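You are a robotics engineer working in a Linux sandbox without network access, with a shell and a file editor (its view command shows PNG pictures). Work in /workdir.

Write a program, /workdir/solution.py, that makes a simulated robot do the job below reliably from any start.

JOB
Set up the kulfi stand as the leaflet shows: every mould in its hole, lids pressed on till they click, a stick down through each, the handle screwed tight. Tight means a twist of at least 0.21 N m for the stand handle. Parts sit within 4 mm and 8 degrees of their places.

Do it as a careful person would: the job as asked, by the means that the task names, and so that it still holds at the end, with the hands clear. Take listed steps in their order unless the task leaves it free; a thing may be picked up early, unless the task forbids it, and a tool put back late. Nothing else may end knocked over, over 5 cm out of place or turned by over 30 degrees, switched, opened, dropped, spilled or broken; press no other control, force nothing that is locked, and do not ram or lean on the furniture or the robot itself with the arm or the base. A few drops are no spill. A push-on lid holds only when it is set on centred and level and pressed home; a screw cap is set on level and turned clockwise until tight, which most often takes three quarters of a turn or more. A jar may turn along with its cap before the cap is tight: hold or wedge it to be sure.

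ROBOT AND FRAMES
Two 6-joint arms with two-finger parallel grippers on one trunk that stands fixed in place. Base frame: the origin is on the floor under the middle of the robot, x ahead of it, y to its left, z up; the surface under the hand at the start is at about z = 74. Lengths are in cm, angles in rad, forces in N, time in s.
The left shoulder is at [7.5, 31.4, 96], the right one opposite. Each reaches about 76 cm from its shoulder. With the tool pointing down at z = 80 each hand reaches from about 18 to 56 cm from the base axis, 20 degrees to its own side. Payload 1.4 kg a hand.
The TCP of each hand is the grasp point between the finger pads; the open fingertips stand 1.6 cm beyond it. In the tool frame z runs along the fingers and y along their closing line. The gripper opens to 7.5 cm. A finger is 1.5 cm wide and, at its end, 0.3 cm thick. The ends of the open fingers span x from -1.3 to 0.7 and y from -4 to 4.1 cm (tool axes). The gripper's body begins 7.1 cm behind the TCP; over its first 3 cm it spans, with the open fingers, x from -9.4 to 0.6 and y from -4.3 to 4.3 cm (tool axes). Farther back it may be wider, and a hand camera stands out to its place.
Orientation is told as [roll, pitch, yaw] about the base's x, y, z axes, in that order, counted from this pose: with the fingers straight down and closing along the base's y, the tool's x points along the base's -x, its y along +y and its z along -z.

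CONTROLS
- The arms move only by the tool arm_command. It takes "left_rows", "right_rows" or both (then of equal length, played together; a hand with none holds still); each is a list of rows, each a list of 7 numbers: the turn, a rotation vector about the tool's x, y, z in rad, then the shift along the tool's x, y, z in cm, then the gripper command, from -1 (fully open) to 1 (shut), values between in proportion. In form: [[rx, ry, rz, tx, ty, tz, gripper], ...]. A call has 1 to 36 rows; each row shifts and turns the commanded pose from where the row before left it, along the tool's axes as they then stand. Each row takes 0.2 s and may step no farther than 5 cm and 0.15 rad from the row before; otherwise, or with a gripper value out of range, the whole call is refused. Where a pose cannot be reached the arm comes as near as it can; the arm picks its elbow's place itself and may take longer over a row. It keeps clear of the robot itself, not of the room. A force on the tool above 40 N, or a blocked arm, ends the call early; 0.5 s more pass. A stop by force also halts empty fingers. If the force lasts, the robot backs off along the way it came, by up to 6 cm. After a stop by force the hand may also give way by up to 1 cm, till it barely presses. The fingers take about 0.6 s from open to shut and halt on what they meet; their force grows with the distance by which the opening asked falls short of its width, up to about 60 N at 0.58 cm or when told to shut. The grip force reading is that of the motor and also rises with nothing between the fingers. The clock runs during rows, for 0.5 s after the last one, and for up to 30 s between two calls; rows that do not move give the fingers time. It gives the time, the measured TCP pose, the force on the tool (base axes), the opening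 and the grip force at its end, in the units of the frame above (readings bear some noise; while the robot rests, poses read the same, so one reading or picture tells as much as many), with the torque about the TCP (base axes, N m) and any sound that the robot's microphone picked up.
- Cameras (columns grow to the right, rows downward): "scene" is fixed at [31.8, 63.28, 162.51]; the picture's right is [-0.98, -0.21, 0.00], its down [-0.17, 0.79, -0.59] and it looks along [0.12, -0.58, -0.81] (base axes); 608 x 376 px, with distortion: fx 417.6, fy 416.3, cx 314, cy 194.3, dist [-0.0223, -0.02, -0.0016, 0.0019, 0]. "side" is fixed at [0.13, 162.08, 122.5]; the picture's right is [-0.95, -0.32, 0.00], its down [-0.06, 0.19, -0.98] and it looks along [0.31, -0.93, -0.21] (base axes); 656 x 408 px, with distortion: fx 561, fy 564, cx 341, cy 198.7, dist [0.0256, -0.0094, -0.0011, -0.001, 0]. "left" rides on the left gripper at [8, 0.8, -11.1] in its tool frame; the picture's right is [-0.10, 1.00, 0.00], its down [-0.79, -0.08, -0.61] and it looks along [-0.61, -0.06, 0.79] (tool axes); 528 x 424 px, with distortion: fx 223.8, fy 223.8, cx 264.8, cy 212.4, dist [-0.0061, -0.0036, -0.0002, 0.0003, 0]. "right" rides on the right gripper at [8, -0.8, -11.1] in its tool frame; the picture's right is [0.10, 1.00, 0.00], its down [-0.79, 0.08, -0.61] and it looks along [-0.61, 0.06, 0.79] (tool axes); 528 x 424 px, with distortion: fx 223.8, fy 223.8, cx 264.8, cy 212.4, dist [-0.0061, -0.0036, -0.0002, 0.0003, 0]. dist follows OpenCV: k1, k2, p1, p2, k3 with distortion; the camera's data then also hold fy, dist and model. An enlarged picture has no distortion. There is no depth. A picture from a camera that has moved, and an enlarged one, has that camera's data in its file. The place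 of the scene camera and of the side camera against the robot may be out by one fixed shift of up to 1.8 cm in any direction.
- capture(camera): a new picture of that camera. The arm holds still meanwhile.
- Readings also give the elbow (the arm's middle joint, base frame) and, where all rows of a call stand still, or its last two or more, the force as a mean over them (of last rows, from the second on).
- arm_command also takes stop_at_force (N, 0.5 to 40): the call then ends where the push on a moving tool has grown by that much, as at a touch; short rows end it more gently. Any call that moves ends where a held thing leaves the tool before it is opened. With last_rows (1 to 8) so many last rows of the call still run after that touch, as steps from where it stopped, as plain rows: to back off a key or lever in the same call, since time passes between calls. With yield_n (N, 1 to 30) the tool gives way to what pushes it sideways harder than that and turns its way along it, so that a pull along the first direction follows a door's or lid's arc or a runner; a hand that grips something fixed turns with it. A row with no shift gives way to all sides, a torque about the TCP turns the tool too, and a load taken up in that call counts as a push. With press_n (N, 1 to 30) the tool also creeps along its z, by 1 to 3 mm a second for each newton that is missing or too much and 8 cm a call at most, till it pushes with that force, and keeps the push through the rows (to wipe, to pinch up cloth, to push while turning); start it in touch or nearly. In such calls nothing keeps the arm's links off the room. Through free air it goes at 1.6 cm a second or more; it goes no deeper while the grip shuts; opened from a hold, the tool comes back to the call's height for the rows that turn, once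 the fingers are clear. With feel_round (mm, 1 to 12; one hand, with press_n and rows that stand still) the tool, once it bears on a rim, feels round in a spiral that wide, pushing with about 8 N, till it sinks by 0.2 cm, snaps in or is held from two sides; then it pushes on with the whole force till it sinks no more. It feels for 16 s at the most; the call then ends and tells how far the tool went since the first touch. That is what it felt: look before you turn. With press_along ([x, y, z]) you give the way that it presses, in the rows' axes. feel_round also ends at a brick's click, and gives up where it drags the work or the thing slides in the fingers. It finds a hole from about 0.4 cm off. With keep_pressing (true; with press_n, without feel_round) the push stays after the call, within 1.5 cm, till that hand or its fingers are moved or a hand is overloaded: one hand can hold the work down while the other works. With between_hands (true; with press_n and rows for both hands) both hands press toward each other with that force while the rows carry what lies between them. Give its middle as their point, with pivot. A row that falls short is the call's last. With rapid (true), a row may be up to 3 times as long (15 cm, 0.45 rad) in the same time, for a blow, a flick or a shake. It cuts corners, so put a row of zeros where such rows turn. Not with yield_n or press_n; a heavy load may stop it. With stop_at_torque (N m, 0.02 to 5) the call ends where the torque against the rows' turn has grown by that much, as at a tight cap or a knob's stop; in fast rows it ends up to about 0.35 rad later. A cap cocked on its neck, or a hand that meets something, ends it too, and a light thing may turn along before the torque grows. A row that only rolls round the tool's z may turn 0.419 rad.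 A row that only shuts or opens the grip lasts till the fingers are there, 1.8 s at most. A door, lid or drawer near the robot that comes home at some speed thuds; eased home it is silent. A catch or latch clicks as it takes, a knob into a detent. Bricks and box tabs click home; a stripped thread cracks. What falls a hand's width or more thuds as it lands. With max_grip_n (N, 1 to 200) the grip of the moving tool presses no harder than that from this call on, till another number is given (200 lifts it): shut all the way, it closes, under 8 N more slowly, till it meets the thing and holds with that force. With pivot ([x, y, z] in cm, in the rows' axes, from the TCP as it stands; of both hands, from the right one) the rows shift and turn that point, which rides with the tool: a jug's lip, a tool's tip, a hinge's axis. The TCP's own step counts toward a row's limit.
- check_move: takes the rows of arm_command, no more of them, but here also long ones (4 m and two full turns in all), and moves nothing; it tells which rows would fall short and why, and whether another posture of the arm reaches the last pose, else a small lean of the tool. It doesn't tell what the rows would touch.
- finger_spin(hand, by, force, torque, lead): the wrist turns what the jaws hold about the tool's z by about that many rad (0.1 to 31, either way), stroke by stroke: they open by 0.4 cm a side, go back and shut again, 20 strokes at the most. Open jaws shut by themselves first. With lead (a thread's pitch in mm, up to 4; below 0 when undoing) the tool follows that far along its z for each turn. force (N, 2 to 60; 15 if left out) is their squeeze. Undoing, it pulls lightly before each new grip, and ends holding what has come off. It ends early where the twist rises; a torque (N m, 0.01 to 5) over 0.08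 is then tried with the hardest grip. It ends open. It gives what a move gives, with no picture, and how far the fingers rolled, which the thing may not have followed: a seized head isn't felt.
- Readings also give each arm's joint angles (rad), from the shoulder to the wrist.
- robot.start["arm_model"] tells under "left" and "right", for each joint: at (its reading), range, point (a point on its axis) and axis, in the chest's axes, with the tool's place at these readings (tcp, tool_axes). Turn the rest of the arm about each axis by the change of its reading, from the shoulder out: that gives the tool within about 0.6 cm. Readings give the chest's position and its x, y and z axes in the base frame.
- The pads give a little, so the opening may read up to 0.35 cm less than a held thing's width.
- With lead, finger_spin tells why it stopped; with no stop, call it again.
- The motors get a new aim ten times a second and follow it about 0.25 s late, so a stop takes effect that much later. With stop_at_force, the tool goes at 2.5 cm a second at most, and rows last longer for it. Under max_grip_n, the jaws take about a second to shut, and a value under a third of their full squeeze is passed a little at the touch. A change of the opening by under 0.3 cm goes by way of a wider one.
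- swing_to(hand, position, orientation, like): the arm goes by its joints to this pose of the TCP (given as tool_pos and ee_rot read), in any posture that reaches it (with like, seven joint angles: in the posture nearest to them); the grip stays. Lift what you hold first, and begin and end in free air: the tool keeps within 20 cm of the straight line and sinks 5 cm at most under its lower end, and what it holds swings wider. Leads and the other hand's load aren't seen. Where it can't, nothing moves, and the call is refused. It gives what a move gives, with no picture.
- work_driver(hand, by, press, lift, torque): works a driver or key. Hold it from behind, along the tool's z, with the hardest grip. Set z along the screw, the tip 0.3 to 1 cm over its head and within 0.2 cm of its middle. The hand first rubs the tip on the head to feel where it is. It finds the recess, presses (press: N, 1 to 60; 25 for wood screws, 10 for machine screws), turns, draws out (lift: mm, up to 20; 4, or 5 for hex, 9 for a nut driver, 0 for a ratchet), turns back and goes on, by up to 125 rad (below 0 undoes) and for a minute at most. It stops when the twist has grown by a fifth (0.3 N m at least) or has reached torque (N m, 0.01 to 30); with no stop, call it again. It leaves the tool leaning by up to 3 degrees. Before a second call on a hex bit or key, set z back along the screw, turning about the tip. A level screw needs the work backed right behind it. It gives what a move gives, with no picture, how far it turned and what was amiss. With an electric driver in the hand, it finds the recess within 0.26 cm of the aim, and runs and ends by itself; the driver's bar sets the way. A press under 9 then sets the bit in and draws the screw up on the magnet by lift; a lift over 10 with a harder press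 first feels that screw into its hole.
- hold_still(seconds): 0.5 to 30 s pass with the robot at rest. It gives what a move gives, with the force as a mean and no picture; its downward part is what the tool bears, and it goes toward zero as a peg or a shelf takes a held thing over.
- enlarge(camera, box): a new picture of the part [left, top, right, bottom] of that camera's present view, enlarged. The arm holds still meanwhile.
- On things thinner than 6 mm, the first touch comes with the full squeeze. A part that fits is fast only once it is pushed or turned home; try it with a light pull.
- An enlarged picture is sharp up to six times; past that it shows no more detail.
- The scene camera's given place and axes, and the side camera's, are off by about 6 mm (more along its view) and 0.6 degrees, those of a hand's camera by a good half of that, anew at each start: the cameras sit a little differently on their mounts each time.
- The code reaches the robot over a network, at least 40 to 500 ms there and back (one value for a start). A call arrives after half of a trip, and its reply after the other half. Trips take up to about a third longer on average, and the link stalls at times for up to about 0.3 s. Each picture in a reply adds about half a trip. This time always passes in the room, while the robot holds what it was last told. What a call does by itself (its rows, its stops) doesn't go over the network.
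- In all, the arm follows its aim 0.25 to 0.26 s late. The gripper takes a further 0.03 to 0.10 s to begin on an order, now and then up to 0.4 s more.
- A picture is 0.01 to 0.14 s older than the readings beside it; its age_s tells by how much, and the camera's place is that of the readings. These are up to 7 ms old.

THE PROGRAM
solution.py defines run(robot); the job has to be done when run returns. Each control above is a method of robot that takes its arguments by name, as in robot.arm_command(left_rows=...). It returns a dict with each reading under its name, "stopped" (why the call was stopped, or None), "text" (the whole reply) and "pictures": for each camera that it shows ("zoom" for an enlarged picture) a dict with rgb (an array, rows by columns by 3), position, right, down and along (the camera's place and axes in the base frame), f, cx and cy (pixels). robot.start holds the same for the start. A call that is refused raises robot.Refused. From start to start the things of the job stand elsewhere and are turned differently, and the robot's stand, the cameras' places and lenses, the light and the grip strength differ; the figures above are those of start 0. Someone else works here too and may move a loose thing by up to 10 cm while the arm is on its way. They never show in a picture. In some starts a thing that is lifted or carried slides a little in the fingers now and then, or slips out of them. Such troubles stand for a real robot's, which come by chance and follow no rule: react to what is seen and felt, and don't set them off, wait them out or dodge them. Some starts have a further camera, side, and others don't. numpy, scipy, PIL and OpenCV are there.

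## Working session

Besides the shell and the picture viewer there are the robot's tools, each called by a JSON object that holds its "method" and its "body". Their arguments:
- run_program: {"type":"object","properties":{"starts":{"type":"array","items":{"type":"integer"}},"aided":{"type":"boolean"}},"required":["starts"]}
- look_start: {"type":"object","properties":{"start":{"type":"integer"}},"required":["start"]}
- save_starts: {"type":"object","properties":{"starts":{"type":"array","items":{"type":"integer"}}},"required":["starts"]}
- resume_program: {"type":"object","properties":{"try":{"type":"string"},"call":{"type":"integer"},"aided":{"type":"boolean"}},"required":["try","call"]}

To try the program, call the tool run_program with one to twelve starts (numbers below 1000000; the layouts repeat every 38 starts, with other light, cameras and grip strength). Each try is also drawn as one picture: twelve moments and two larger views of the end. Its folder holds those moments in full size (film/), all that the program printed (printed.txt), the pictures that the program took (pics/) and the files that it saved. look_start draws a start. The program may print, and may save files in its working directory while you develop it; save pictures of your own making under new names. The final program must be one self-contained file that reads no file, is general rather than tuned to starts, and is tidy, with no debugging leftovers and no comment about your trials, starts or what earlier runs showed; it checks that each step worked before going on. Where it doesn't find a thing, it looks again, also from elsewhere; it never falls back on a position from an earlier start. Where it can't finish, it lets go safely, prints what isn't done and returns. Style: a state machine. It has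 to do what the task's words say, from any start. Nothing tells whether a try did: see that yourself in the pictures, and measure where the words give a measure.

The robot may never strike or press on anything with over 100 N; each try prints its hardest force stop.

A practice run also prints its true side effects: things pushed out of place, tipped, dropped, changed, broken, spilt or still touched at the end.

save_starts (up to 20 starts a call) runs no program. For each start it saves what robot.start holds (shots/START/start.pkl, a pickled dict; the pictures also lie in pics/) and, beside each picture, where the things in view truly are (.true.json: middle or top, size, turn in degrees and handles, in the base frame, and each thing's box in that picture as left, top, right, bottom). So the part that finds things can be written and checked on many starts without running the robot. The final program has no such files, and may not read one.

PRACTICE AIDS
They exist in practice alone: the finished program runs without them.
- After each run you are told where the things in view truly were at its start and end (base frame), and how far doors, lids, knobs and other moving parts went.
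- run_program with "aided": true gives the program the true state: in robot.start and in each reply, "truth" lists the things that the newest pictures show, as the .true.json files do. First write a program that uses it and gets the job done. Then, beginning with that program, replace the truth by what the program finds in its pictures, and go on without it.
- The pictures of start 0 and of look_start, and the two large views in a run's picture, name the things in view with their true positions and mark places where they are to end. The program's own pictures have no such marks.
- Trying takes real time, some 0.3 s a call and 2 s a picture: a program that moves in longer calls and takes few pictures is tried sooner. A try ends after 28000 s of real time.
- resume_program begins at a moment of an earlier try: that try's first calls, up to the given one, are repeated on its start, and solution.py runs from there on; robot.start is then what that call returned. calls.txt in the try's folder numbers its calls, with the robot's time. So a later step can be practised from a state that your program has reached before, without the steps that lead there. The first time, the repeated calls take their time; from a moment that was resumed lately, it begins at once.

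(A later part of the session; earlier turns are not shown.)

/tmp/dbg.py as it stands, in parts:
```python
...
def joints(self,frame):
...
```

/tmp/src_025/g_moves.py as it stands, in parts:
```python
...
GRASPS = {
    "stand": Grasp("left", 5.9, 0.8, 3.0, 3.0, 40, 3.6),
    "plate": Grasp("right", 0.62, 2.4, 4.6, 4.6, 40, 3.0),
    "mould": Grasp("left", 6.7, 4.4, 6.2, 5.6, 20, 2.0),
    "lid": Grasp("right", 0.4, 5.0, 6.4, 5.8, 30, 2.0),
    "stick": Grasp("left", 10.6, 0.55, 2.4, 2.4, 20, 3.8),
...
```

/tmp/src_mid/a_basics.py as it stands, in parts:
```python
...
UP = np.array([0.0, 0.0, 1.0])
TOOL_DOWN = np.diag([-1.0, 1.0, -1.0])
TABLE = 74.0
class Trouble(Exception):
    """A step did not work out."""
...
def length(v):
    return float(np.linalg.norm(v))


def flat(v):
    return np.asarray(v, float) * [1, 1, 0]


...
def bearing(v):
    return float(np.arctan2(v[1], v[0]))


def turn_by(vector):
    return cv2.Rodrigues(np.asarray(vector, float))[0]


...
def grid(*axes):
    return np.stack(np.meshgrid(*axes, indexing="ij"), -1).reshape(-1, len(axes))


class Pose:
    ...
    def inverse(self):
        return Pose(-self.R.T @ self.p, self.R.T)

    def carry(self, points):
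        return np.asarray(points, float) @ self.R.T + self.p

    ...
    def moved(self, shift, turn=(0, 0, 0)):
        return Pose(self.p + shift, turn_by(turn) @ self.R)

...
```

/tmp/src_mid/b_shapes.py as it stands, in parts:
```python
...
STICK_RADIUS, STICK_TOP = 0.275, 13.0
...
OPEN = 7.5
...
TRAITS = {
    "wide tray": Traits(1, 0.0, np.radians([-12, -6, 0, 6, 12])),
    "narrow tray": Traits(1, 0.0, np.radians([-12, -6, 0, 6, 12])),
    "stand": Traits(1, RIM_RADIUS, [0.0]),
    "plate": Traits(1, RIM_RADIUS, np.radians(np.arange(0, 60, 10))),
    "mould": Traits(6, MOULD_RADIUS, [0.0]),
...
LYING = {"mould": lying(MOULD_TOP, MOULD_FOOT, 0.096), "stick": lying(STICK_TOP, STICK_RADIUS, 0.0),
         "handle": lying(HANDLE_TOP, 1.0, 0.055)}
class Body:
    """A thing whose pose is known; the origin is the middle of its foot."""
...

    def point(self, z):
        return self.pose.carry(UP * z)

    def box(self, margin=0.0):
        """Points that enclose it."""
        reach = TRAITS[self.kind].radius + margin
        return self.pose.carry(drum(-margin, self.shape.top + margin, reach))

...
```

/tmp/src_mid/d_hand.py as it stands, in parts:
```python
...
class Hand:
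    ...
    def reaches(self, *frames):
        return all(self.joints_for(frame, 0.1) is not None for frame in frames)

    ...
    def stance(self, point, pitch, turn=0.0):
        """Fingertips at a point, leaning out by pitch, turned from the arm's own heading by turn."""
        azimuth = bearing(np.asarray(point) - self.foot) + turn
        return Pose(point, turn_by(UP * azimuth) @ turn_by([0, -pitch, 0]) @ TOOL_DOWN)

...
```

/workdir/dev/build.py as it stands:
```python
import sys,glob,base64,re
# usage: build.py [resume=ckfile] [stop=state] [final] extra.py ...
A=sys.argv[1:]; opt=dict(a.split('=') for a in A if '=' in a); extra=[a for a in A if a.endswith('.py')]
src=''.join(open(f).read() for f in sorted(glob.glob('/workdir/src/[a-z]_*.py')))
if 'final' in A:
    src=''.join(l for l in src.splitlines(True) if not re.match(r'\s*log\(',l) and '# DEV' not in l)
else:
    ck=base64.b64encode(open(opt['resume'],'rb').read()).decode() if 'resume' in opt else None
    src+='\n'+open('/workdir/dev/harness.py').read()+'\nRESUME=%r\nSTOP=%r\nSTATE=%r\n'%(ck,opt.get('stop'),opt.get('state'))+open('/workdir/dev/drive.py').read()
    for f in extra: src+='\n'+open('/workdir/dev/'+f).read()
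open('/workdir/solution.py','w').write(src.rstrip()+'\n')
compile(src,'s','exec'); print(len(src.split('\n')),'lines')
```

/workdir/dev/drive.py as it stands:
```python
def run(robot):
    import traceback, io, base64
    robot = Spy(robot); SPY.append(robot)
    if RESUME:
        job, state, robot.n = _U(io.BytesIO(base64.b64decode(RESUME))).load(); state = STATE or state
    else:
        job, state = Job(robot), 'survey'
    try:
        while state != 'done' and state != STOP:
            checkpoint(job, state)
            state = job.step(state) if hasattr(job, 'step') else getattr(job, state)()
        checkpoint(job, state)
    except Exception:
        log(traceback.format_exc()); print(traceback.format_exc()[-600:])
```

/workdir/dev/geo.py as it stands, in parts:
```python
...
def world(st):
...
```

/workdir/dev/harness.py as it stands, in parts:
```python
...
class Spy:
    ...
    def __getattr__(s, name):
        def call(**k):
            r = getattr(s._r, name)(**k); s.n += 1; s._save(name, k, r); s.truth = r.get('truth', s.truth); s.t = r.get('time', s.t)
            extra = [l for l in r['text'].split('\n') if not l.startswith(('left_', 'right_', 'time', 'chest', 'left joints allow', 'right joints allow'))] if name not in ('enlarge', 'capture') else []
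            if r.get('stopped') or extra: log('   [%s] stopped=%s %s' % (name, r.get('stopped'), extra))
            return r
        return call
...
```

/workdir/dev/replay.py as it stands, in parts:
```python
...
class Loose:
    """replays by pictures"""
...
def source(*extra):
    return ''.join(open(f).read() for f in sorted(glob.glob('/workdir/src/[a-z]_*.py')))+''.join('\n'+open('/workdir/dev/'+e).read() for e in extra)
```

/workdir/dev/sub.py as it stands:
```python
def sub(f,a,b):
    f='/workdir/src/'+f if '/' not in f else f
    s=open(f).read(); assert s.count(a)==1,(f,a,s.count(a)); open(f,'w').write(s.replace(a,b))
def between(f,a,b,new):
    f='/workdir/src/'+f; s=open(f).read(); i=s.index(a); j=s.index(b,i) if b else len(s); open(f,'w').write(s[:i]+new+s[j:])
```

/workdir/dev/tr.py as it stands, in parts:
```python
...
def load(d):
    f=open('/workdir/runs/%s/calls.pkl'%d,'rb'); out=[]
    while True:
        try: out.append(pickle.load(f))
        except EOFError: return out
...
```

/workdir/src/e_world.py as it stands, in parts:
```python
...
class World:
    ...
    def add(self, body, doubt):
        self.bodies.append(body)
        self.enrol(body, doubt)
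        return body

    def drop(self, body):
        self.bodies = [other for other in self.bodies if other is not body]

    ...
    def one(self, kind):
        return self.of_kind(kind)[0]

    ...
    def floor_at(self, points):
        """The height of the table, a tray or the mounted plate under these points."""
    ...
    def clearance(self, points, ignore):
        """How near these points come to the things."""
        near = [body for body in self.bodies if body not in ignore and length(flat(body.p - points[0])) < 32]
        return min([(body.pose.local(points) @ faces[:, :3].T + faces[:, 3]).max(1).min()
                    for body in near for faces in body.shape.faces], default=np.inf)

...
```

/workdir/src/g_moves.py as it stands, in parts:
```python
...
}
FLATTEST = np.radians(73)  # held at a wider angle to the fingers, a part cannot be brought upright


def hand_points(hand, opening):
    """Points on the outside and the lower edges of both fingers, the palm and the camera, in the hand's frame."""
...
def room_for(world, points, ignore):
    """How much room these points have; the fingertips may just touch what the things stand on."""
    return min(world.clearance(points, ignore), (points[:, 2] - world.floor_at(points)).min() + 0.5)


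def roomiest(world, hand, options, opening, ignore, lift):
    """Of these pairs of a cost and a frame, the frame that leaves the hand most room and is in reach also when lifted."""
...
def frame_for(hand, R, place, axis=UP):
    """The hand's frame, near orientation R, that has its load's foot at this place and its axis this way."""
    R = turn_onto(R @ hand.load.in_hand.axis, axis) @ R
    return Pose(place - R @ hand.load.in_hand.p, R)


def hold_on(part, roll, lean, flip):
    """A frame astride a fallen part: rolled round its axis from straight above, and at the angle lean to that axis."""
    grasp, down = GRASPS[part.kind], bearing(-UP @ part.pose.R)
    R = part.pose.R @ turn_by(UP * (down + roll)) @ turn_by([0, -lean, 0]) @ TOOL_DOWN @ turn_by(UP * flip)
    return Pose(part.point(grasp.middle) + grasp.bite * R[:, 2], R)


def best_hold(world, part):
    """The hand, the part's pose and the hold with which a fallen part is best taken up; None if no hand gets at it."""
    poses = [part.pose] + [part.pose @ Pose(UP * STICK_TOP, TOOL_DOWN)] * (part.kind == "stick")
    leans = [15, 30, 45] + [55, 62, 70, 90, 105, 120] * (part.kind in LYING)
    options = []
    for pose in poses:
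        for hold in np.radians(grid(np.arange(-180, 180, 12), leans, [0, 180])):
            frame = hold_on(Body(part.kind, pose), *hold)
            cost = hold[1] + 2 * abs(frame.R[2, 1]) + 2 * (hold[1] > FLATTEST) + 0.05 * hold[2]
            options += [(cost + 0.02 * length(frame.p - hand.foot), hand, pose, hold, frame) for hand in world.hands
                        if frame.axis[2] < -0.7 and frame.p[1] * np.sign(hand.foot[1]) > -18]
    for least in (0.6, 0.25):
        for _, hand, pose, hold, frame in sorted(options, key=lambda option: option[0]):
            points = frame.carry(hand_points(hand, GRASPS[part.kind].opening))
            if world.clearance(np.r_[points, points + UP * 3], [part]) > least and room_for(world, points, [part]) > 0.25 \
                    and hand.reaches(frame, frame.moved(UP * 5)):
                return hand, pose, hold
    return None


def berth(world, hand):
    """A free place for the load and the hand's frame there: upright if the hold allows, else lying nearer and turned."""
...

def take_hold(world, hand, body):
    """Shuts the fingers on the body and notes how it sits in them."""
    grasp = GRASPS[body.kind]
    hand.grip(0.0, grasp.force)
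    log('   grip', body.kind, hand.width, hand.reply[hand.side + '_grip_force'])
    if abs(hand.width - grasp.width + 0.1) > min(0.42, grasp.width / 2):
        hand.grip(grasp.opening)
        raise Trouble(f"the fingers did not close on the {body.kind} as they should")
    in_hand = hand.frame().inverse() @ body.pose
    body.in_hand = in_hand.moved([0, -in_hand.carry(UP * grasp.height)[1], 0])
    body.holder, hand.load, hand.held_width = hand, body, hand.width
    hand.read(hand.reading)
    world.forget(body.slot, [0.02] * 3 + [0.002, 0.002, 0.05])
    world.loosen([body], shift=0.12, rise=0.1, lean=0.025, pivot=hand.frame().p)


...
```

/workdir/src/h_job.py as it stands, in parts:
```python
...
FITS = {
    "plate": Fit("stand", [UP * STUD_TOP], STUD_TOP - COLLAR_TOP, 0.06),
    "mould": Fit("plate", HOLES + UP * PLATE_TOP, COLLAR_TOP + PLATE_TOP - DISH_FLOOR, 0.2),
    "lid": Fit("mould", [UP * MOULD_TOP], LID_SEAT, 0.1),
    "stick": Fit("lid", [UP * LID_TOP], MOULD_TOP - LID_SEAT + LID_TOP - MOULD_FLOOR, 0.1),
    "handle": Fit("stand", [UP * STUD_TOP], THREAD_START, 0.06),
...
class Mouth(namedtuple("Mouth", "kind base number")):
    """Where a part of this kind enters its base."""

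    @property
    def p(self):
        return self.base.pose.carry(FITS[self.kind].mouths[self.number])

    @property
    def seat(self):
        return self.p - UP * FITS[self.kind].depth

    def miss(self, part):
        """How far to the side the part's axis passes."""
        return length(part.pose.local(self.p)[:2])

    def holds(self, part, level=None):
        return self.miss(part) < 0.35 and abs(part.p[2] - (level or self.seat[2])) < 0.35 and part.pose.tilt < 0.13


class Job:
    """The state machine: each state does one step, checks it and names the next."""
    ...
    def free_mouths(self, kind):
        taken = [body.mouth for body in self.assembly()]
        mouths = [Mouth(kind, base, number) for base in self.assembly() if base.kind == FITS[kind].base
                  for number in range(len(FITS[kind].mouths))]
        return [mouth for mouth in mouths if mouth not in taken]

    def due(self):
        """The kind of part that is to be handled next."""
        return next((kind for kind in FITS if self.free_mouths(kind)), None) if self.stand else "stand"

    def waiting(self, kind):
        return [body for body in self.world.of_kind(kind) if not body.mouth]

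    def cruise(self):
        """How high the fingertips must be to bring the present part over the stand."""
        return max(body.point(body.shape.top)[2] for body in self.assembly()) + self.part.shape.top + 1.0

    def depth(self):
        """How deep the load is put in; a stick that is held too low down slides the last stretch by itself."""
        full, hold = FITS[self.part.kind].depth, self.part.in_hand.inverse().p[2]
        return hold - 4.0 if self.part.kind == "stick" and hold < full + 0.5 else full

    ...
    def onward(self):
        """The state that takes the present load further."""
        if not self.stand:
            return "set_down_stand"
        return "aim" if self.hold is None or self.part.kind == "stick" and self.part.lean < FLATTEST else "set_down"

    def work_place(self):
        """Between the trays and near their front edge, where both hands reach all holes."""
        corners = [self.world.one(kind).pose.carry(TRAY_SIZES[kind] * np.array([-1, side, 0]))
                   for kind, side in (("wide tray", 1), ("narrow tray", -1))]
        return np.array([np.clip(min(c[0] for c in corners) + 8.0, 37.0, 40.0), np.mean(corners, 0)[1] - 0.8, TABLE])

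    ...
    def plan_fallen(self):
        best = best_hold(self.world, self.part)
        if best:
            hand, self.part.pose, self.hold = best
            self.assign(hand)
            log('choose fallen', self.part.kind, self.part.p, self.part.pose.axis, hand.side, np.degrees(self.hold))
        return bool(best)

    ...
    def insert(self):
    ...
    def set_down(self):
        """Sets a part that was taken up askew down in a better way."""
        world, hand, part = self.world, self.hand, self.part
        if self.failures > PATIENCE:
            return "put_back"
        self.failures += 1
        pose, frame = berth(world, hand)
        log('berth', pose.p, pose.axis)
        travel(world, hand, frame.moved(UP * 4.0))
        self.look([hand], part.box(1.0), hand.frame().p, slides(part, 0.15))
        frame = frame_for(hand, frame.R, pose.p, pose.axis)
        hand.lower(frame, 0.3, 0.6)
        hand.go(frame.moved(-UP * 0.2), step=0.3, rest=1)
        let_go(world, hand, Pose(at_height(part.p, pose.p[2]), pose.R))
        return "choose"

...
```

```bash
cd /workdir && export OMP_NUM_THREADS=1 && cat > dev/cover.py <<'EOF'
import sys,os,pickle,time; sys.path.insert(0,'/workdir/dev')
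from replay import *
s=int(sys.argv[1]); kind=sys.argv[2]; N=int(sys.argv[3])
def log(*a): pass
exec(source())
np.set_printoptions(precision=1,suppress=True,linewidth=200)
robot=Loose(f'/workdir/runs/010_start{s}')
def setup():
    job=Job(robot); B,E,T=pickle.load(open(f'/tmp/mock/{s}.pkl','rb'))
    for k,p,R in B: job.world.add(Body(k,Pose(p,R)),[0.1]*3+[0.01]*3)
    for h,e,t in zip(job.world.hands,E,T): h.errors=e; h.tips=Pose(*t)
    w=job.world; job.stand=w.one('stand'); job.stand.pose=Pose(job.work_place())
    while True:
        k=job.due()
        if k==kind and len(job.waiting(k))<=(3 if k!='handle' else 1): break
        p=min(job.waiting(k),key=lambda b:b.p[0]); m=job.free_mouths(k)[0]; p.pose=Pose(m.seat); p.mouth=m
    return job
job=setup(); w=job.world; part=job.waiting(kind)[0]; rng=np.random.default_rng(1); ok=0; n=0
while n<N:
    spot=np.array([rng.uniform(30,60),rng.uniform(-25,40),0]); spot[2]=w.floor_at(spot); a=rng.uniform(-np.pi,np.pi)
    part.holder=part.in_hand=None; job.left.load=job.right.load=None
    part.pose=Pose(spot,turn_by(UP*a))@LYING[kind]
    axis=part.point(np.linspace(0,part.shape.top,9)[:,None])
    if np.ptp(w.floor_at(axis))>0 or w.clearance(axis,[part])<TRAITS[kind].radius or length(flat(spot-job.stand.p))<11 and spot[2]<76: continue
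    n+=1; t=time.time(); job.part=part; out='%s a=%4.0f '%(spot,np.degrees(a))
    for rep in range(3):
        if not job.plan_fallen(): out+='NO HOLD'; break
        h=job.hand; f=hold_on(part,*job.hold); h.q=h.joints(f); part.in_hand=f.inverse()@part.pose; h.load=part; part.holder=h
        out+='%s %s '%(h.side[0],np.degrees(job.hold))
        try:
            if job.onward()=='aim':
                seat=job.mouth.p-UP*job.depth(); hold=part.in_hand.inverse().p[2]
                options=[(0.4*abs(turn),frame_for(h,h.stance(seat,0.0,turn).R,seat)) for turn in np.radians(np.arange(-180,180,10))]
                f=roomiest(w,h,options,GRASPS[kind].release,[part,job.mouth.base],job.cruise()-seat[2]-hold)
                out+='aim room %.1f q %s'%(room_for(w,f.carry(hand_points(h,2.4)),[part,job.mouth.base]),h.joints(f)); ok+=1; break
            pose,f=berth(w,h); out+='-> berth %s tilt %.0f | '%(pose.p,np.degrees(pose.tilt))
            part.pose=pose; part.holder=part.in_hand=h.load=None
            if not part.fallen: ok+=1; break
        except Trouble as e: out+='FAIL '+str(e); break
    print(out,'%.1fs'%(time.time()-t),flush=True)
print(kind,ok,'/',n)
EOF
python dev/cover.py 0 mould 30 > /tmp/c1.txt & python dev/cover.py 5 stick 30 > /tmp/c2.txt; wait; cat /tmp/c1.txt /tmp/c2.txt
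```

```text
[54.8  1.6 74. ] a=  18 NO HOLD 6.4s
[39.9 26.2 75.2] a= -71 l [ 0. 90.  0.] FAIL there is no room to set the mould down 0.2s
[ 43.6 -16.3  75.2] a= -35 r [ 0. 70.  0.] -> berth [ 44.  -29.5  75.2] tilt 0 |  0.4s
[ 45.5 -17.5  75.2] a=  44 r [12. 90.  0.] -> berth [ 37.  -41.3  75.3] tilt 84 | r [ 0. 45.  0.] -> berth [ 36.5 -42.   74. ] tilt 0 |  1.0s
[53.3 14.8 74. ] a= 150 l [  0.  45. 180.] -> berth [36.5 29.5 75.2] tilt 0 |  3.2s
[34.4 28.3 75.2] a=  66 l [  0.  90. 180.] FAIL there is no room to set the mould down 0.3s
[ 58.9 -15.2  75.2] a=  -6 r [ 24. 105.   0.] -> berth [ 37.  -41.3  75.3] tilt 84 | r [ 0. 45.  0.] -> berth [ 36.5 -42.   74. ] tilt 0 |  2.3s
[56.8  2.5 74. ] a=  32 NO HOLD 7.0s
[30.7 18.8 74. ] a= 151 l [  0.  55. 180.] -> berth [34.  39.5 75.2] tilt 0 |  2.0s
[37.4 25.  75.2] a=-104 l [  0.  70. 180.] -> berth [36.5 29.5 75.2] tilt 0 |  1.5s
[ 54.9 -20.9  75.2] a= 117 r [  0.  45. 180.] -> berth [ 49.  -24.5  75.2] tilt 0 |  11.3s
[ 50.9 -16.6  75.2] a= -45 r [24. 62.  0.] -> berth [ 49.  -19.5  75.2] tilt 0 |  1.0s
[47.6 29.6 75.2] a=  82 NO HOLD 0.4s
[59.2 25.4 74. ] a= 105 NO HOLD 0.4s
[52.8 13.8 74. ] a= 150 l [ 12.  70. 180.] -> berth [36.5 27.  75.2] tilt 0 |  3.6s
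[53.1  9.2 74. ] a=-126 NO HOLD 1.7s
[58.9  1.1 74. ] a= -74 r [ 24.  62. 180.] -> berth [ 54.  -19.5  75.2] tilt 0 |  11.9s
[55.2  0.4 74. ] a= 171 l [ 12.  70. 180.] -> berth [36.5 27.  75.2] tilt 0 |  2.7s
[36.  39.2 75.2] a=  93 l [ 0. 45.  0.] -> berth [36.5 34.5 75.2] tilt 0 |  0.2s
[52.4  3.8 74. ] a=-105 r [-12.  45. 180.] -> berth [49. -2. 74.] tilt 0 |  8.8s
[ 57.2 -23.9  75.2] a= -71 r [ 12.  62. 180.] -> berth [ 54.  -19.5  75.2] tilt 0 |  11.5s
[40.9 24.5 75.2] a=-170 l [  0.  45. 180.] -> berth [36.5 29.5 75.2] tilt 0 |  1.7s
[38.6 25.9 75.2] a= -90 l [  0.  70. 180.] -> berth [36.5 29.5 75.2] tilt 0 |  1.5s
[53.2  9.4 74. ] a=  40 l [-12.  90.   0.] FAIL there is no room to set the mould down 2.3s
[49.5 14.4 74. ] a=-168 NO HOLD 1.2s
[56.5 -4.4 74. ] a=-172 NO HOLD 1.1s
[ 54.8 -21.   75.2] a=-147 r [  0.  45. 180.] -> berth [ 49.  -24.5  75.2] tilt 0 |  11.2s
[56.2  2.2 74. ] a=-150 r [-12.  55. 180.] -> berth [ 54.  -19.5  75.2] tilt 0 |  11.5s
[57.8 15.5 74. ] a=-138 NO HOLD 3.1s
[49.  15.1 74. ] a=-168 NO HOLD 1.1s
mould 18 / 30
[45.4 36.8 75.2] a=-128 l [  0.  55. 180.] aim room 1.9 q [ 1.1  0.6  1.8  0.5  2.5 -1.8] 0.7s
[54.8  1.6 74. ] a=  18 NO HOLD 5.1s
[39.9 26.2 75.2] a= -71 l [ 0. 55.  0.] aim room 2.1 q [ 0.7  0.2  2.3 -0.3  1.5  0. ] 0.2s
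[ 43.6 -16.3  75.2] a= -35 r [ 0. 55.  0.] aim room 2.7 q [ 0.8  0.4  2.  -0.2  1.5 -0.1] 0.2s
[ 38.3 -14.6  75.2] a= 169 r [  0.  55. 180.] FAIL the right hand cannot reach [43.8  6.9 88.1] 0.9s
[ 45.5 -17.5  75.2] a=  44 r [  0.  55. 180.] FAIL the right hand cannot reach [43.8  6.9 88.1] 0.9s
[53.3 14.8 74. ] a= 150 l [  0.  55. 180.] aim room 1.9 q [ 1.1  0.6  1.8  0.5  2.5 -1.8] 0.7s
[34.4 28.3 75.2] a=  66 l [ 0. 55.  0.] aim room 2.1 q [ 0.7  0.2  2.3 -0.3  1.5  0. ] 0.2s
[ 53.6 -12.5  75.2] a= 109 r [  0.  62. 180.] FAIL the right hand cannot reach [43.8  6.9 88.1] 1.0s
[ 35.7 -19.7  75.2] a= 128 r [ 0. 55.  0.] aim room 2.7 q [ 0.8  0.4  2.  -0.2  1.5 -0.1] 0.2s
[ 38.2 -24.5  75.2] a=  52 r [ 0. 55.  0.] aim room 2.7 q [ 0.8  0.4  2.  -0.2  1.5 -0.1] 0.2s
[56.8  2.5 74. ] a=  32 l [ 0. 62.  0.] aim room 1.0 q [ 0.7  0.2  2.4 -0.6  1.5  0. ] 0.3s
[30.7 18.8 74. ] a= 151 l [  0.  55. 180.] aim room 1.9 q [ 1.1  0.6  1.8  0.5  2.5 -1.8] 0.7s
[ 54.9 -20.9  75.2] a= 117 r [ 0. 55.  0.] aim room 2.7 q [ 0.8  0.4  2.  -0.2  1.5 -0.1] 0.2s
[ 50.7 -13.4  75.2] a= -37 r [  0.  70. 180.] aim room 0.7 q [0.4 0.9 1.5 0.3 0.4 1.9] 0.9s
[ 50.9 -16.6  75.2] a= -45 r [ 0. 70.  0.] aim room 1.5 q [ 0.8  0.5  2.2 -0.7  1.5 -0.1] 0.3s
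[47.6 29.6 75.2] a=  82 l [ 0. 90.  0.] -> berth [40.8 35.8 75.5] tilt 90 | l [ 0. 55.  0.] aim room 2.1 q [ 0.7  0.2  2.3 -0.3  1.5  0. ] 0.8s
[ 33.3 -11.8  75.2] a= -78 r [ 0. 55.  0.] aim room 2.7 q [ 0.8  0.4  2.  -0.2  1.5 -0.1] 0.2s
[59.2 25.4 74. ] a= 105 l [ 12.  90. 180.] -> berth [40.8 35.8 75.5] tilt 90 | l [ 0. 55.  0.] aim room 2.1 q [ 0.7  0.2  2.3 -0.3  1.5  0. ] 1.3s
[52.8 13.8 74. ] a= 150 l [  0.  62. 180.] aim room 1.2 q [ 1.1  0.7  1.9  0.4  2.6 -1.8] 0.8s
[ 44.7 -11.2  75.2] a=-132 r [  0.  55. 180.] FAIL the right hand cannot reach [43.8  6.9 88.1] 1.0s
[45.2 26.  75.2] a= -74 l [ 0. 55.  0.] aim room 2.1 q [ 0.7  0.2  2.3 -0.3  1.5  0. ] 0.2s
[53.1  9.2 74. ] a=-126 l [  0.  90. 180.] -> berth [40.8 35.8 75.5] tilt 90 | l [ 0. 55.  0.] aim room 2.1 q [ 0.7  0.2  2.3 -0.3  1.5  0. ] 1.6s
[58.9  1.1 74. ] a= -74 l [  0.  55. 180.] aim room 1.9 q [ 1.1  0.6  1.8  0.5  2.5 -1.8] 0.8s
[ 55.4 -16.9  75.2] a=  84 r [ 0. 55.  0.] aim room 2.7 q [ 0.8  0.4  2.  -0.2  1.5 -0.1] 0.2s
[55.2  0.4 74. ] a= 171 NO HOLD 5.1s
[36.  39.2 75.2] a=  93 l [ 0. 55.  0.] aim room 2.1 q [ 0.7  0.2  2.3 -0.3  1.5  0. ] 0.2s
[44.8 38.2 75.2] a= -77 l [ 0. 55.  0.] aim room 2.1 q [ 0.7  0.2  2.3 -0.3  1.5  0. ] 0.2s
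[52.4  3.8 74. ] a=-105 l [ 0. 62.  0.] aim room 1.0 q [ 0.7  0.2  2.4 -0.6  1.5  0. ] 0.2s
[ 57.2 -23.9  75.2] a= -71 r [ 0. 55.  0.] aim room 2.7 q [ 0.8  0.4  2.  -0.2  1.5 -0.1] 0.2s
stick 24 / 30
```

```bash
cd /workdir && export OMP_NUM_THREADS=1 && cat > /tmp/edit2.py <<'EOF'
import sys; sys.path.insert(0,'dev')
from sub import *
f='g_moves.py'
between(f,'def best_hold(','def take_hold(','''def rights(kind, hold):
    """Whether the arm can bring a part upright in this hold."""
    _, lean, flip = hold
    return lean < np.radians(73) and not (flip and kind == "stick")


def best_hold(world, part):
    """The hand, the part's pose and the hold with which a fallen part is best taken up; None if no hand gets at it."""
    poses = [part.pose] + [part.pose @ Pose(UP * STICK_TOP, TOOL_DOWN)] * (part.kind == "stick")
    leans = [15, 30, 45] + [55, 62, 70, 90, 105, 120] * (part.kind in LYING)
    options = []
    for pose in poses:
        for hold in np.radians(grid(np.arange(-180, 180, 12), leans, [0, 180])):
            frame = hold_on(Body(part.kind, pose), *hold)
            cost = hold[1] + 2 * abs(frame.R[2, 1]) - 2 * rights(part.kind, hold) + 0.05 * hold[2]
            options += [(cost + 0.02 * length(frame.p - hand.foot), hand, pose, hold, frame) for hand in world.hands
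                        if frame.axis[2] < -0.7 and frame.p[1] * np.sign(hand.foot[1]) > -18]
    for least in (0.6, 0.25):
        for _, hand, pose, hold, frame in sorted(options, key=lambda option: option[0]):
            points = frame.carry(hand_points(hand, GRASPS[part.kind].opening))
            if world.clearance(np.r_[points, points + UP * 3], [part]) > least and room_for(world, points, [part]) > 0.25 \\
                    and hand.reaches(frame, frame.moved(UP * 5)):
                return hand, pose, hold
    return None


def berth(world, hand, upright):
    """A free place for the load, upright or else lying nearer and turned, and the hand's frame there."""
    load, options, R = hand.load, [], hand.frame().R
    for spot in grid(np.arange(34, 55, 2.5), np.sign(hand.foot[1]) * np.arange(-7, 42, 2.5), [0.0]):
        spot[2] = world.floor_at(spot)
        space = min(world.clearance(spot + UP * grid([0.5, 4.0]), [load]) - TRAITS[load.kind].radius, 5.0)
        for angle in np.radians(np.arange(-180, 180, 15)) if spot[2] < TABLE + 2 and space > 1.0 else ():
            pose = Pose(spot, turn_by(UP * (bearing(spot - hand.foot) + angle)))
            if upright:
                cost, near = 0.5 * abs(angle) + 0.02 * length(spot - load.p), pose.R @ TOOL_DOWN
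            else:
                pose, cost = pose @ LYING[load.kind], abs(abs(angle) - 1.9) + 0.06 * length(spot - hand.foot)
                near = turn_by(UP * (bearing(pose.axis) - bearing(load.pose.axis))) @ R
            options.append((cost - 0.15 * space, pose, near))
    points = hand_points(hand, GRASPS[load.kind].release)
    for _, pose, near in sorted(options, key=lambda option: option[0]):
        frame, outline = frame_for(hand, near, pose.p, pose.axis), Body(load.kind, pose).box(0.8)
        there = frame.carry(points)
        if not np.ptp(world.floor_at(outline)) and world.clearance(np.r_[there, outline], [load]) > 0.8 \\
                and room_for(world, there, [load]) > 0.2 and hand.reaches(frame, frame.moved(UP * 6)):
            return pose, frame
    raise Trouble(f"there is no room to set the {load.kind} down")


''')
sub(f,'FLATTEST = np.radians(73)  # held at a wider angle to the fingers, a part cannot be brought upright\n','')
between('b_shapes.py','    @property\n    def lean(self):','    def point(self','')
f='h_job.py'
sub(f,'self.part.kind == "stick" and self.part.lean < FLATTEST else','self.part.kind == "stick" and rights("stick", self.hold) else')
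sub(f,'berth(world, hand)','berth(world, hand, rights(part.kind, self.hold))')
sub('/workdir/dev/cover.py','berth(w,h)','berth(w,h,rights(kind,job.hold))')
sub('/workdir/dev/cover.py','rng.uniform(30,60),rng.uniform(-25,40)','rng.uniform(30,54),rng.uniform(*{"handle":(-25,20)}.get(kind,(-5,42)))')
EOF
python /tmp/edit2.py; python dev/cover.py 0 mould 24 > /tmp/c1.txt & (python dev/cover.py 5 stick 20; python dev/cover.py 12 handle 20) > /tmp/c2.txt; wait; cat /tmp/c1.txt /tmp/c2.txt | cut -c1-190
```

```text
[52.8  9.7 74. ] a= -28 l [-12. 105.   0.] -> berth [33.9 42.4 76.5] tilt 84 | l [ 0. 45.  0.] -> berth [34.  40.5 75.2] tilt 0 |  2.4s
[49.9 14.2 74. ] a=  18 l [ 0. 90.  0.] -> berth [33.9 42.4 76.5] tilt 84 | l [ 0. 45.  0.] -> berth [34.  40.5 75.2] tilt 0 |  2.1s
[37.9 32.1 75.2] a= -71 l [12. 55.  0.] -> berth [36.5 35.5 75.2] tilt 0 |  0.3s
[36.7 17.8 74. ] a= 173 l [  0.  45. 180.] -> berth [34.  30.5 75.2] tilt 0 |  2.2s
[33.6 33.5 75.2] a=  66 l [-24.  62.   0.] -> berth [39.  23.  75.2] tilt 0 |  0.3s
[35.2 25.  75.2] a= 110 l [ 0. 45.  0.] -> berth [36.5 23.  75.2] tilt 0 |  0.1s
[53.1  2.1 74. ] a=  -6 r [ 24. 105.   0.] -> berth [ 47.7 -26.3  76.5] tilt 84 | r [ 0. 45.  0.] -> berth [ 46.5 -25.5  75.2] tilt 0 |  2.6s
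[51.5 14.9 74. ] a=  32 NO HOLD 1.1s
[35.9 31.1 75.2] a=-104 l [ 0. 62.  0.] -> berth [39.  23.  75.2] tilt 0 |  0.3s
[53.9  6.4 74. ] a= -88 l [  0. 120.   0.] -> berth [34.1 33.6 76.5] tilt 84 | l [ 0. 45.  0.] -> berth [34.  33.  75.2] tilt 0 |  1.2s
[40.1 26.3 75.2] a= -16 l [24. 90.  0.] -> berth [33.9 42.4 76.5] tilt 84 | l [ 0. 45.  0.] -> berth [34.  40.5 75.2] tilt 0 |  0.4s
[50.3  0.8 74. ] a=  84 NO HOLD 1.0s
[50.2 13.3 74. ] a= 171 NO HOLD 1.1s
[45.  27.6 75.2] a=   8 NO HOLD 0.4s
[38.6 25.2 75.2] a= -43 l [-12.  62.   0.] -> berth [39.  23.  75.2] tilt 0 |  0.2s
[54.   7.3 74. ] a= 126 l [ 12.  55. 180.] -> berth [34.  33.  75.2] tilt 0 |  5.0s
[36.9 31.8 75.2] a= -90 l [ 0. 55.  0.] -> berth [36.5 35.5 75.2] tilt 0 |  0.2s
[42.9 16.2 74. ] a= 165 NO HOLD 1.0s
[45.6 23.5 75.2] a=-168 l [  0.  45. 180.] -> berth [34.  30.5 75.2] tilt 0 |  2.2s
[49.8 -2.1 74. ] a=-147 NO HOLD 1.0s
[51.  14.7 74. ] a=-150 l [-12.  70. 180.] -> berth [34.  33.  75.2] tilt 0 |  4.9s
[45.2 24.  75.2] a=-168 l [  0.  45. 180.] -> berth [34.  30.5 75.2] tilt 0 |  2.0s
[46.1 27.6 75.2] a=-121 l [24. 70.  0.] -> berth [41.5 23.  75.2] tilt 0 |  0.2s
[30.6 -1.9 74. ] a= 167 r [ 0. 45.  0.] -> berth [54.  -0.5 74. ] tilt 0 |  0.1s
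mould 18 / 24
[42.3 39.7 75.2] a=-128 l [  0.  55. 180.] -> berth [35.8 24.3 75.5] tilt 90 | l [ 0. 55.  0.] aim room 2.1 q [ 0.7  0.2  2.3 -0.3  1.5  0. ] 0.5s
[52.8  9.7 74. ] a= -28 NO HOLD 4.0s
[37.9 32.1 75.2] a= -71 l [ 0. 55.  0.] aim room 2.1 q [ 0.7  0.2  2.3 -0.3  1.5  0. ] 0.1s
[36.7 17.8 74. ] a= 173 NO HOLD 1.8s
[31.  19.8 74. ] a= -15 l [  0.  55. 180.] -> berth [35.8 24.3 75.5] tilt 90 | l [ 0. 55.  0.] aim room 2.1 q [ 0.7  0.2  2.3 -0.3  1.5  0. ] 0.5s
[33.6 33.5 75.2] a=  66 l [ 0. 55.  0.] aim room 2.1 q [ 0.7  0.2  2.3 -0.3  1.5  0. ] 0.1s
[48.9  4.  74. ] a= 109 l [  0. 105.   0.] -> berth [35.6 36.8 75.5] tilt 90 | l [ 0. 55.  0.] aim room 2.1 q [ 0.7  0.2  2.3 -0.3  1.5  0. ] 2.0s
[47.3 34.3 75.2] a= -79 l [ 0. 55.  0.] aim room 2.1 q [ 0.7  0.2  2.3 -0.3  1.5  0. ] 0.1s
[53.1  2.1 74. ] a=  -6 NO HOLD 3.9s
[51.5 14.9 74. ] a=  32 NO HOLD 3.5s
[35.9 31.1 75.2] a=-104 l [ 0. 55.  0.] aim room 2.1 q [ 0.7  0.2  2.3 -0.3  1.5  0. ] 0.2s
[53.9  6.4 74. ] a= -88 l [  0.  70. 180.] -> berth [35.6 36.8 75.5] tilt 90 | l [ 0. 55.  0.] aim room 2.1 q [ 0.7  0.2  2.3 -0.3  1.5  0. ] 0.7s
[40.1 26.3 75.2] a= -16 l [  0.  55. 180.] -> berth [35.8 24.3 75.5] tilt 90 | l [ 0. 55.  0.] aim room 2.1 q [ 0.7  0.2  2.3 -0.3  1.5  0. ] 0.6s
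[44.1 34.5 75.2] a=  82 l [ 0. 55.  0.] aim room 2.1 q [ 0.7  0.2  2.3 -0.3  1.5  0. ] 0.1s
[42.1 31.9 75.2] a= -74 l [ 0. 55.  0.] aim room 2.1 q [ 0.7  0.2  2.3 -0.3  1.5  0. ] 0.2s
[50.2 13.3 74. ] a= 171 l [ 12.  90. 180.] -> berth [35.6 36.8 75.5] tilt 90 | l [ 0. 55.  0.] aim room 2.1 q [ 0.7  0.2  2.3 -0.3  1.5  0. ] 1.4s
[38.6 25.2 75.2] a= -43 l [ 0. 70.  0.] aim room 2.0 q [ 1.   0.3  2.3 -0.5  2.4  0.5] 0.2s
[39.2 18.7 74. ] a=-174 NO HOLD 1.3s
[54.   7.3 74. ] a= 126 l [  0.  55. 180.] -> berth [35.8 24.3 75.5] tilt 90 | l [ 0. 55.  0.] aim room 2.1 q [ 0.7  0.2  2.3 -0.3  1.5  0. ] 0.8s
[44.5 32.9 75.2] a=  47 l [  0.  55. 180.] -> berth [35.8 24.3 75.5] tilt 90 | l [ 0. 55.  0.] aim room 2.1 q [ 0.7  0.2  2.3 -0.3  1.5  0. ] 0.5s
stick 15 / 20
[ 52.8 -11.   75.2] a= -28 r [  0. 105.   0.] -> berth [ 35.2 -35.2  76.2] tilt 87 | r [ 0. 45.  0.] -> berth [ 34.  -35.5  75.2] tilt 0 |  2.1s
[ 40.9 -19.   75.2] a= -35 r [ 0. 62.  0.] -> berth [ 36.5 -15.5  75.2] tilt 0 |  0.2s
[ 34.9 -13.2  75.2] a=  90 r [  0. 105.   0.] -> berth [ 35.2 -35.2  76.2] tilt 87 | r [ 0. 45.  0.] -> berth [ 34.  -35.5  75.2] tilt 0 |  0.6s
[53.1  7.6 74. ] a=  15 NO HOLD 4.3s
[ 36.6 -17.8  75.2] a= 169 r [  0.  45. 180.] -> berth [ 36.5 -18.   75.2] tilt 0 |  18.1s
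[ 42.4 -19.8  75.2] a=  44 r [ 0. 70.  0.] -> berth [ 41.5 -23.   75.2] tilt 0 |  0.3s
[ 44.2 -13.3  75.2] a= 122 r [  0.  90. 180.] -> berth [ 35.2 -35.2  76.2] tilt 87 | r [ 0. 45.  0.] -> berth [ 34.  -35.5  75.2] tilt 0 |  0.6s
[ 48.9 -16.4  75.2] a= 109 r [ 0. 90.  0.] -> berth [ 35.2 -35.2  76.2] tilt 87 | r [ 0. 45.  0.] -> berth [ 34.  -35.5  75.2] tilt 0 |  0.7s
[ 34.6 -21.3  75.2] a= 128 r [ 0. 45.  0.] -> berth [ 36.5 -25.5  75.2] tilt 0 |  0.2s
[50.7 14.4 74. ] a= -10 l [  0. 105.   0.] -> berth [33.9 42.8 76.2] tilt 87 | l [ 0. 45.  0.] -> berth [34.  40.5 75.2] tilt 0 |  2.2s
[ 36.6 -24.7  75.2] a=  52 r [ 0. 55.  0.] -> berth [ 36.5 -28.   75.2] tilt 0 |  0.2s
[47.3 12.6 74. ] a= -79 NO HOLD 1.3s
[ 53.1 -18.2  75.2] a=  -6 r [  0. 105.   0.] -> berth [ 35.2 -35.2  76.2] tilt 87 | r [ 0. 45.  0.] -> berth [ 34.  -35.5  75.2] tilt 0 |  1.3s
[49.8 14.8 74. ] a=  58 NO HOLD 1.5s
[ 50.  -22.2  75.2] a= 117 r [ 0. 55.  0.] -> berth [ 51.5 -25.5  75.2] tilt 0 |  0.2s
[ 46.6 -17.   75.2] a= -37 r [12. 62.  0.] -> berth [ 44.  -13.   75.2] tilt 0 |  0.6s
[50.8  3.4 74. ] a= 112 NO HOLD 1.4s
[ 53.9 -14.1  75.2] a= -88 r [ 0. 45.  0.] -> berth [ 54.  -10.5  75.2] tilt 0 |  0.2s
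[ 31.8 -13.4  75.2] a=  95 l [-24.  70. 180.] -> berth [34.  23.  75.2] tilt 0 |  16.4s
[ 46.7 -19.2  75.2] a= -45 r [ 0. 70.  0.] -> berth [ 44.  -15.5  75.2] tilt 0 |  0.3s
handle 16 / 20
```

```bash
cd /workdir && export OMP_NUM_THREADS=1 && cat > dev/drop.py <<'EOF'
# practice only: a short job (two holes) in which loads are let fall on the way, to exercise the recovery states
FITS['mould'] = FITS['mould']._replace(mouths=FITS['mould'].mouths[[0, 3]])
STOP = 'reach_knob'
CHANCE = {'plate': 0.25, 'mould': 0.9, 'lid': 0.9, 'stick': 0.9, 'handle': 0.9}
D = {}
_travel = travel
def travel(world, hand, frame):
    if not D:
        D['rng'] = np.random.default_rng(int(abs(hand.robot.start['left_tool_pos'][0]) * 1000) + SEED); D['todo'] = {k for k, p in CHANCE.items() if D['rng'].random() < p}
    if hand.load and hand.load.kind in D['todo'] and D.get('state') == 'aim':
        D['todo'].discard(hand.load.kind); D['arm'] = hand
    _travel(world, hand, frame)
def _arm_command(s, **k):
    call = Spy.__getattr__(s, 'arm_command'); hand = D.pop('arm', None) if D else None
    if not hand: return call(**k)
    key = hand.side + '_rows'; rows = k[key]; n = int(D['rng'].integers(1, max(len(rows) - 3, 2)))
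    g = 1 - 2 * min(GRASPS[hand.load.kind].width + 1.5, 7.5) / OPEN
    call(**{key: rows[:n] + [r[:6] + [g] for r in rows[n:n + 2]]})
    r = call(**{key: [[0.0] * 6 + [1.0]] * 3}); log('DEV DROP', hand.load.kind, n, len(rows))
    return dict(r, stopped='dev drop')
Spy.arm_command = _arm_command
_step = Job.step
def step(self, state):
    if D: D['state'] = state
    if state == 'put_back' and self.stand and not self.hand.load and self.part.kind in ('mould', 'lid', 'stick'):
        log('DEV GIVE UP', self.part.kind); print('gave up on', self.part.kind); self.failures = 0; self.world.drop(self.part); return 'choose'
    return _step(self, state)
Job.step = step
PATIENCE = 4
SEED = 0
EOF
python dev/build.py drop.py && python dev/mock.py 0 && cp -r src /tmp/src_026
```

```text
1866 lines
not sure that a handle sits in its place
the stand is set up; the handle bore a twist of 0.50 N m
0 calls 555 pics 167 time 716 due None
```

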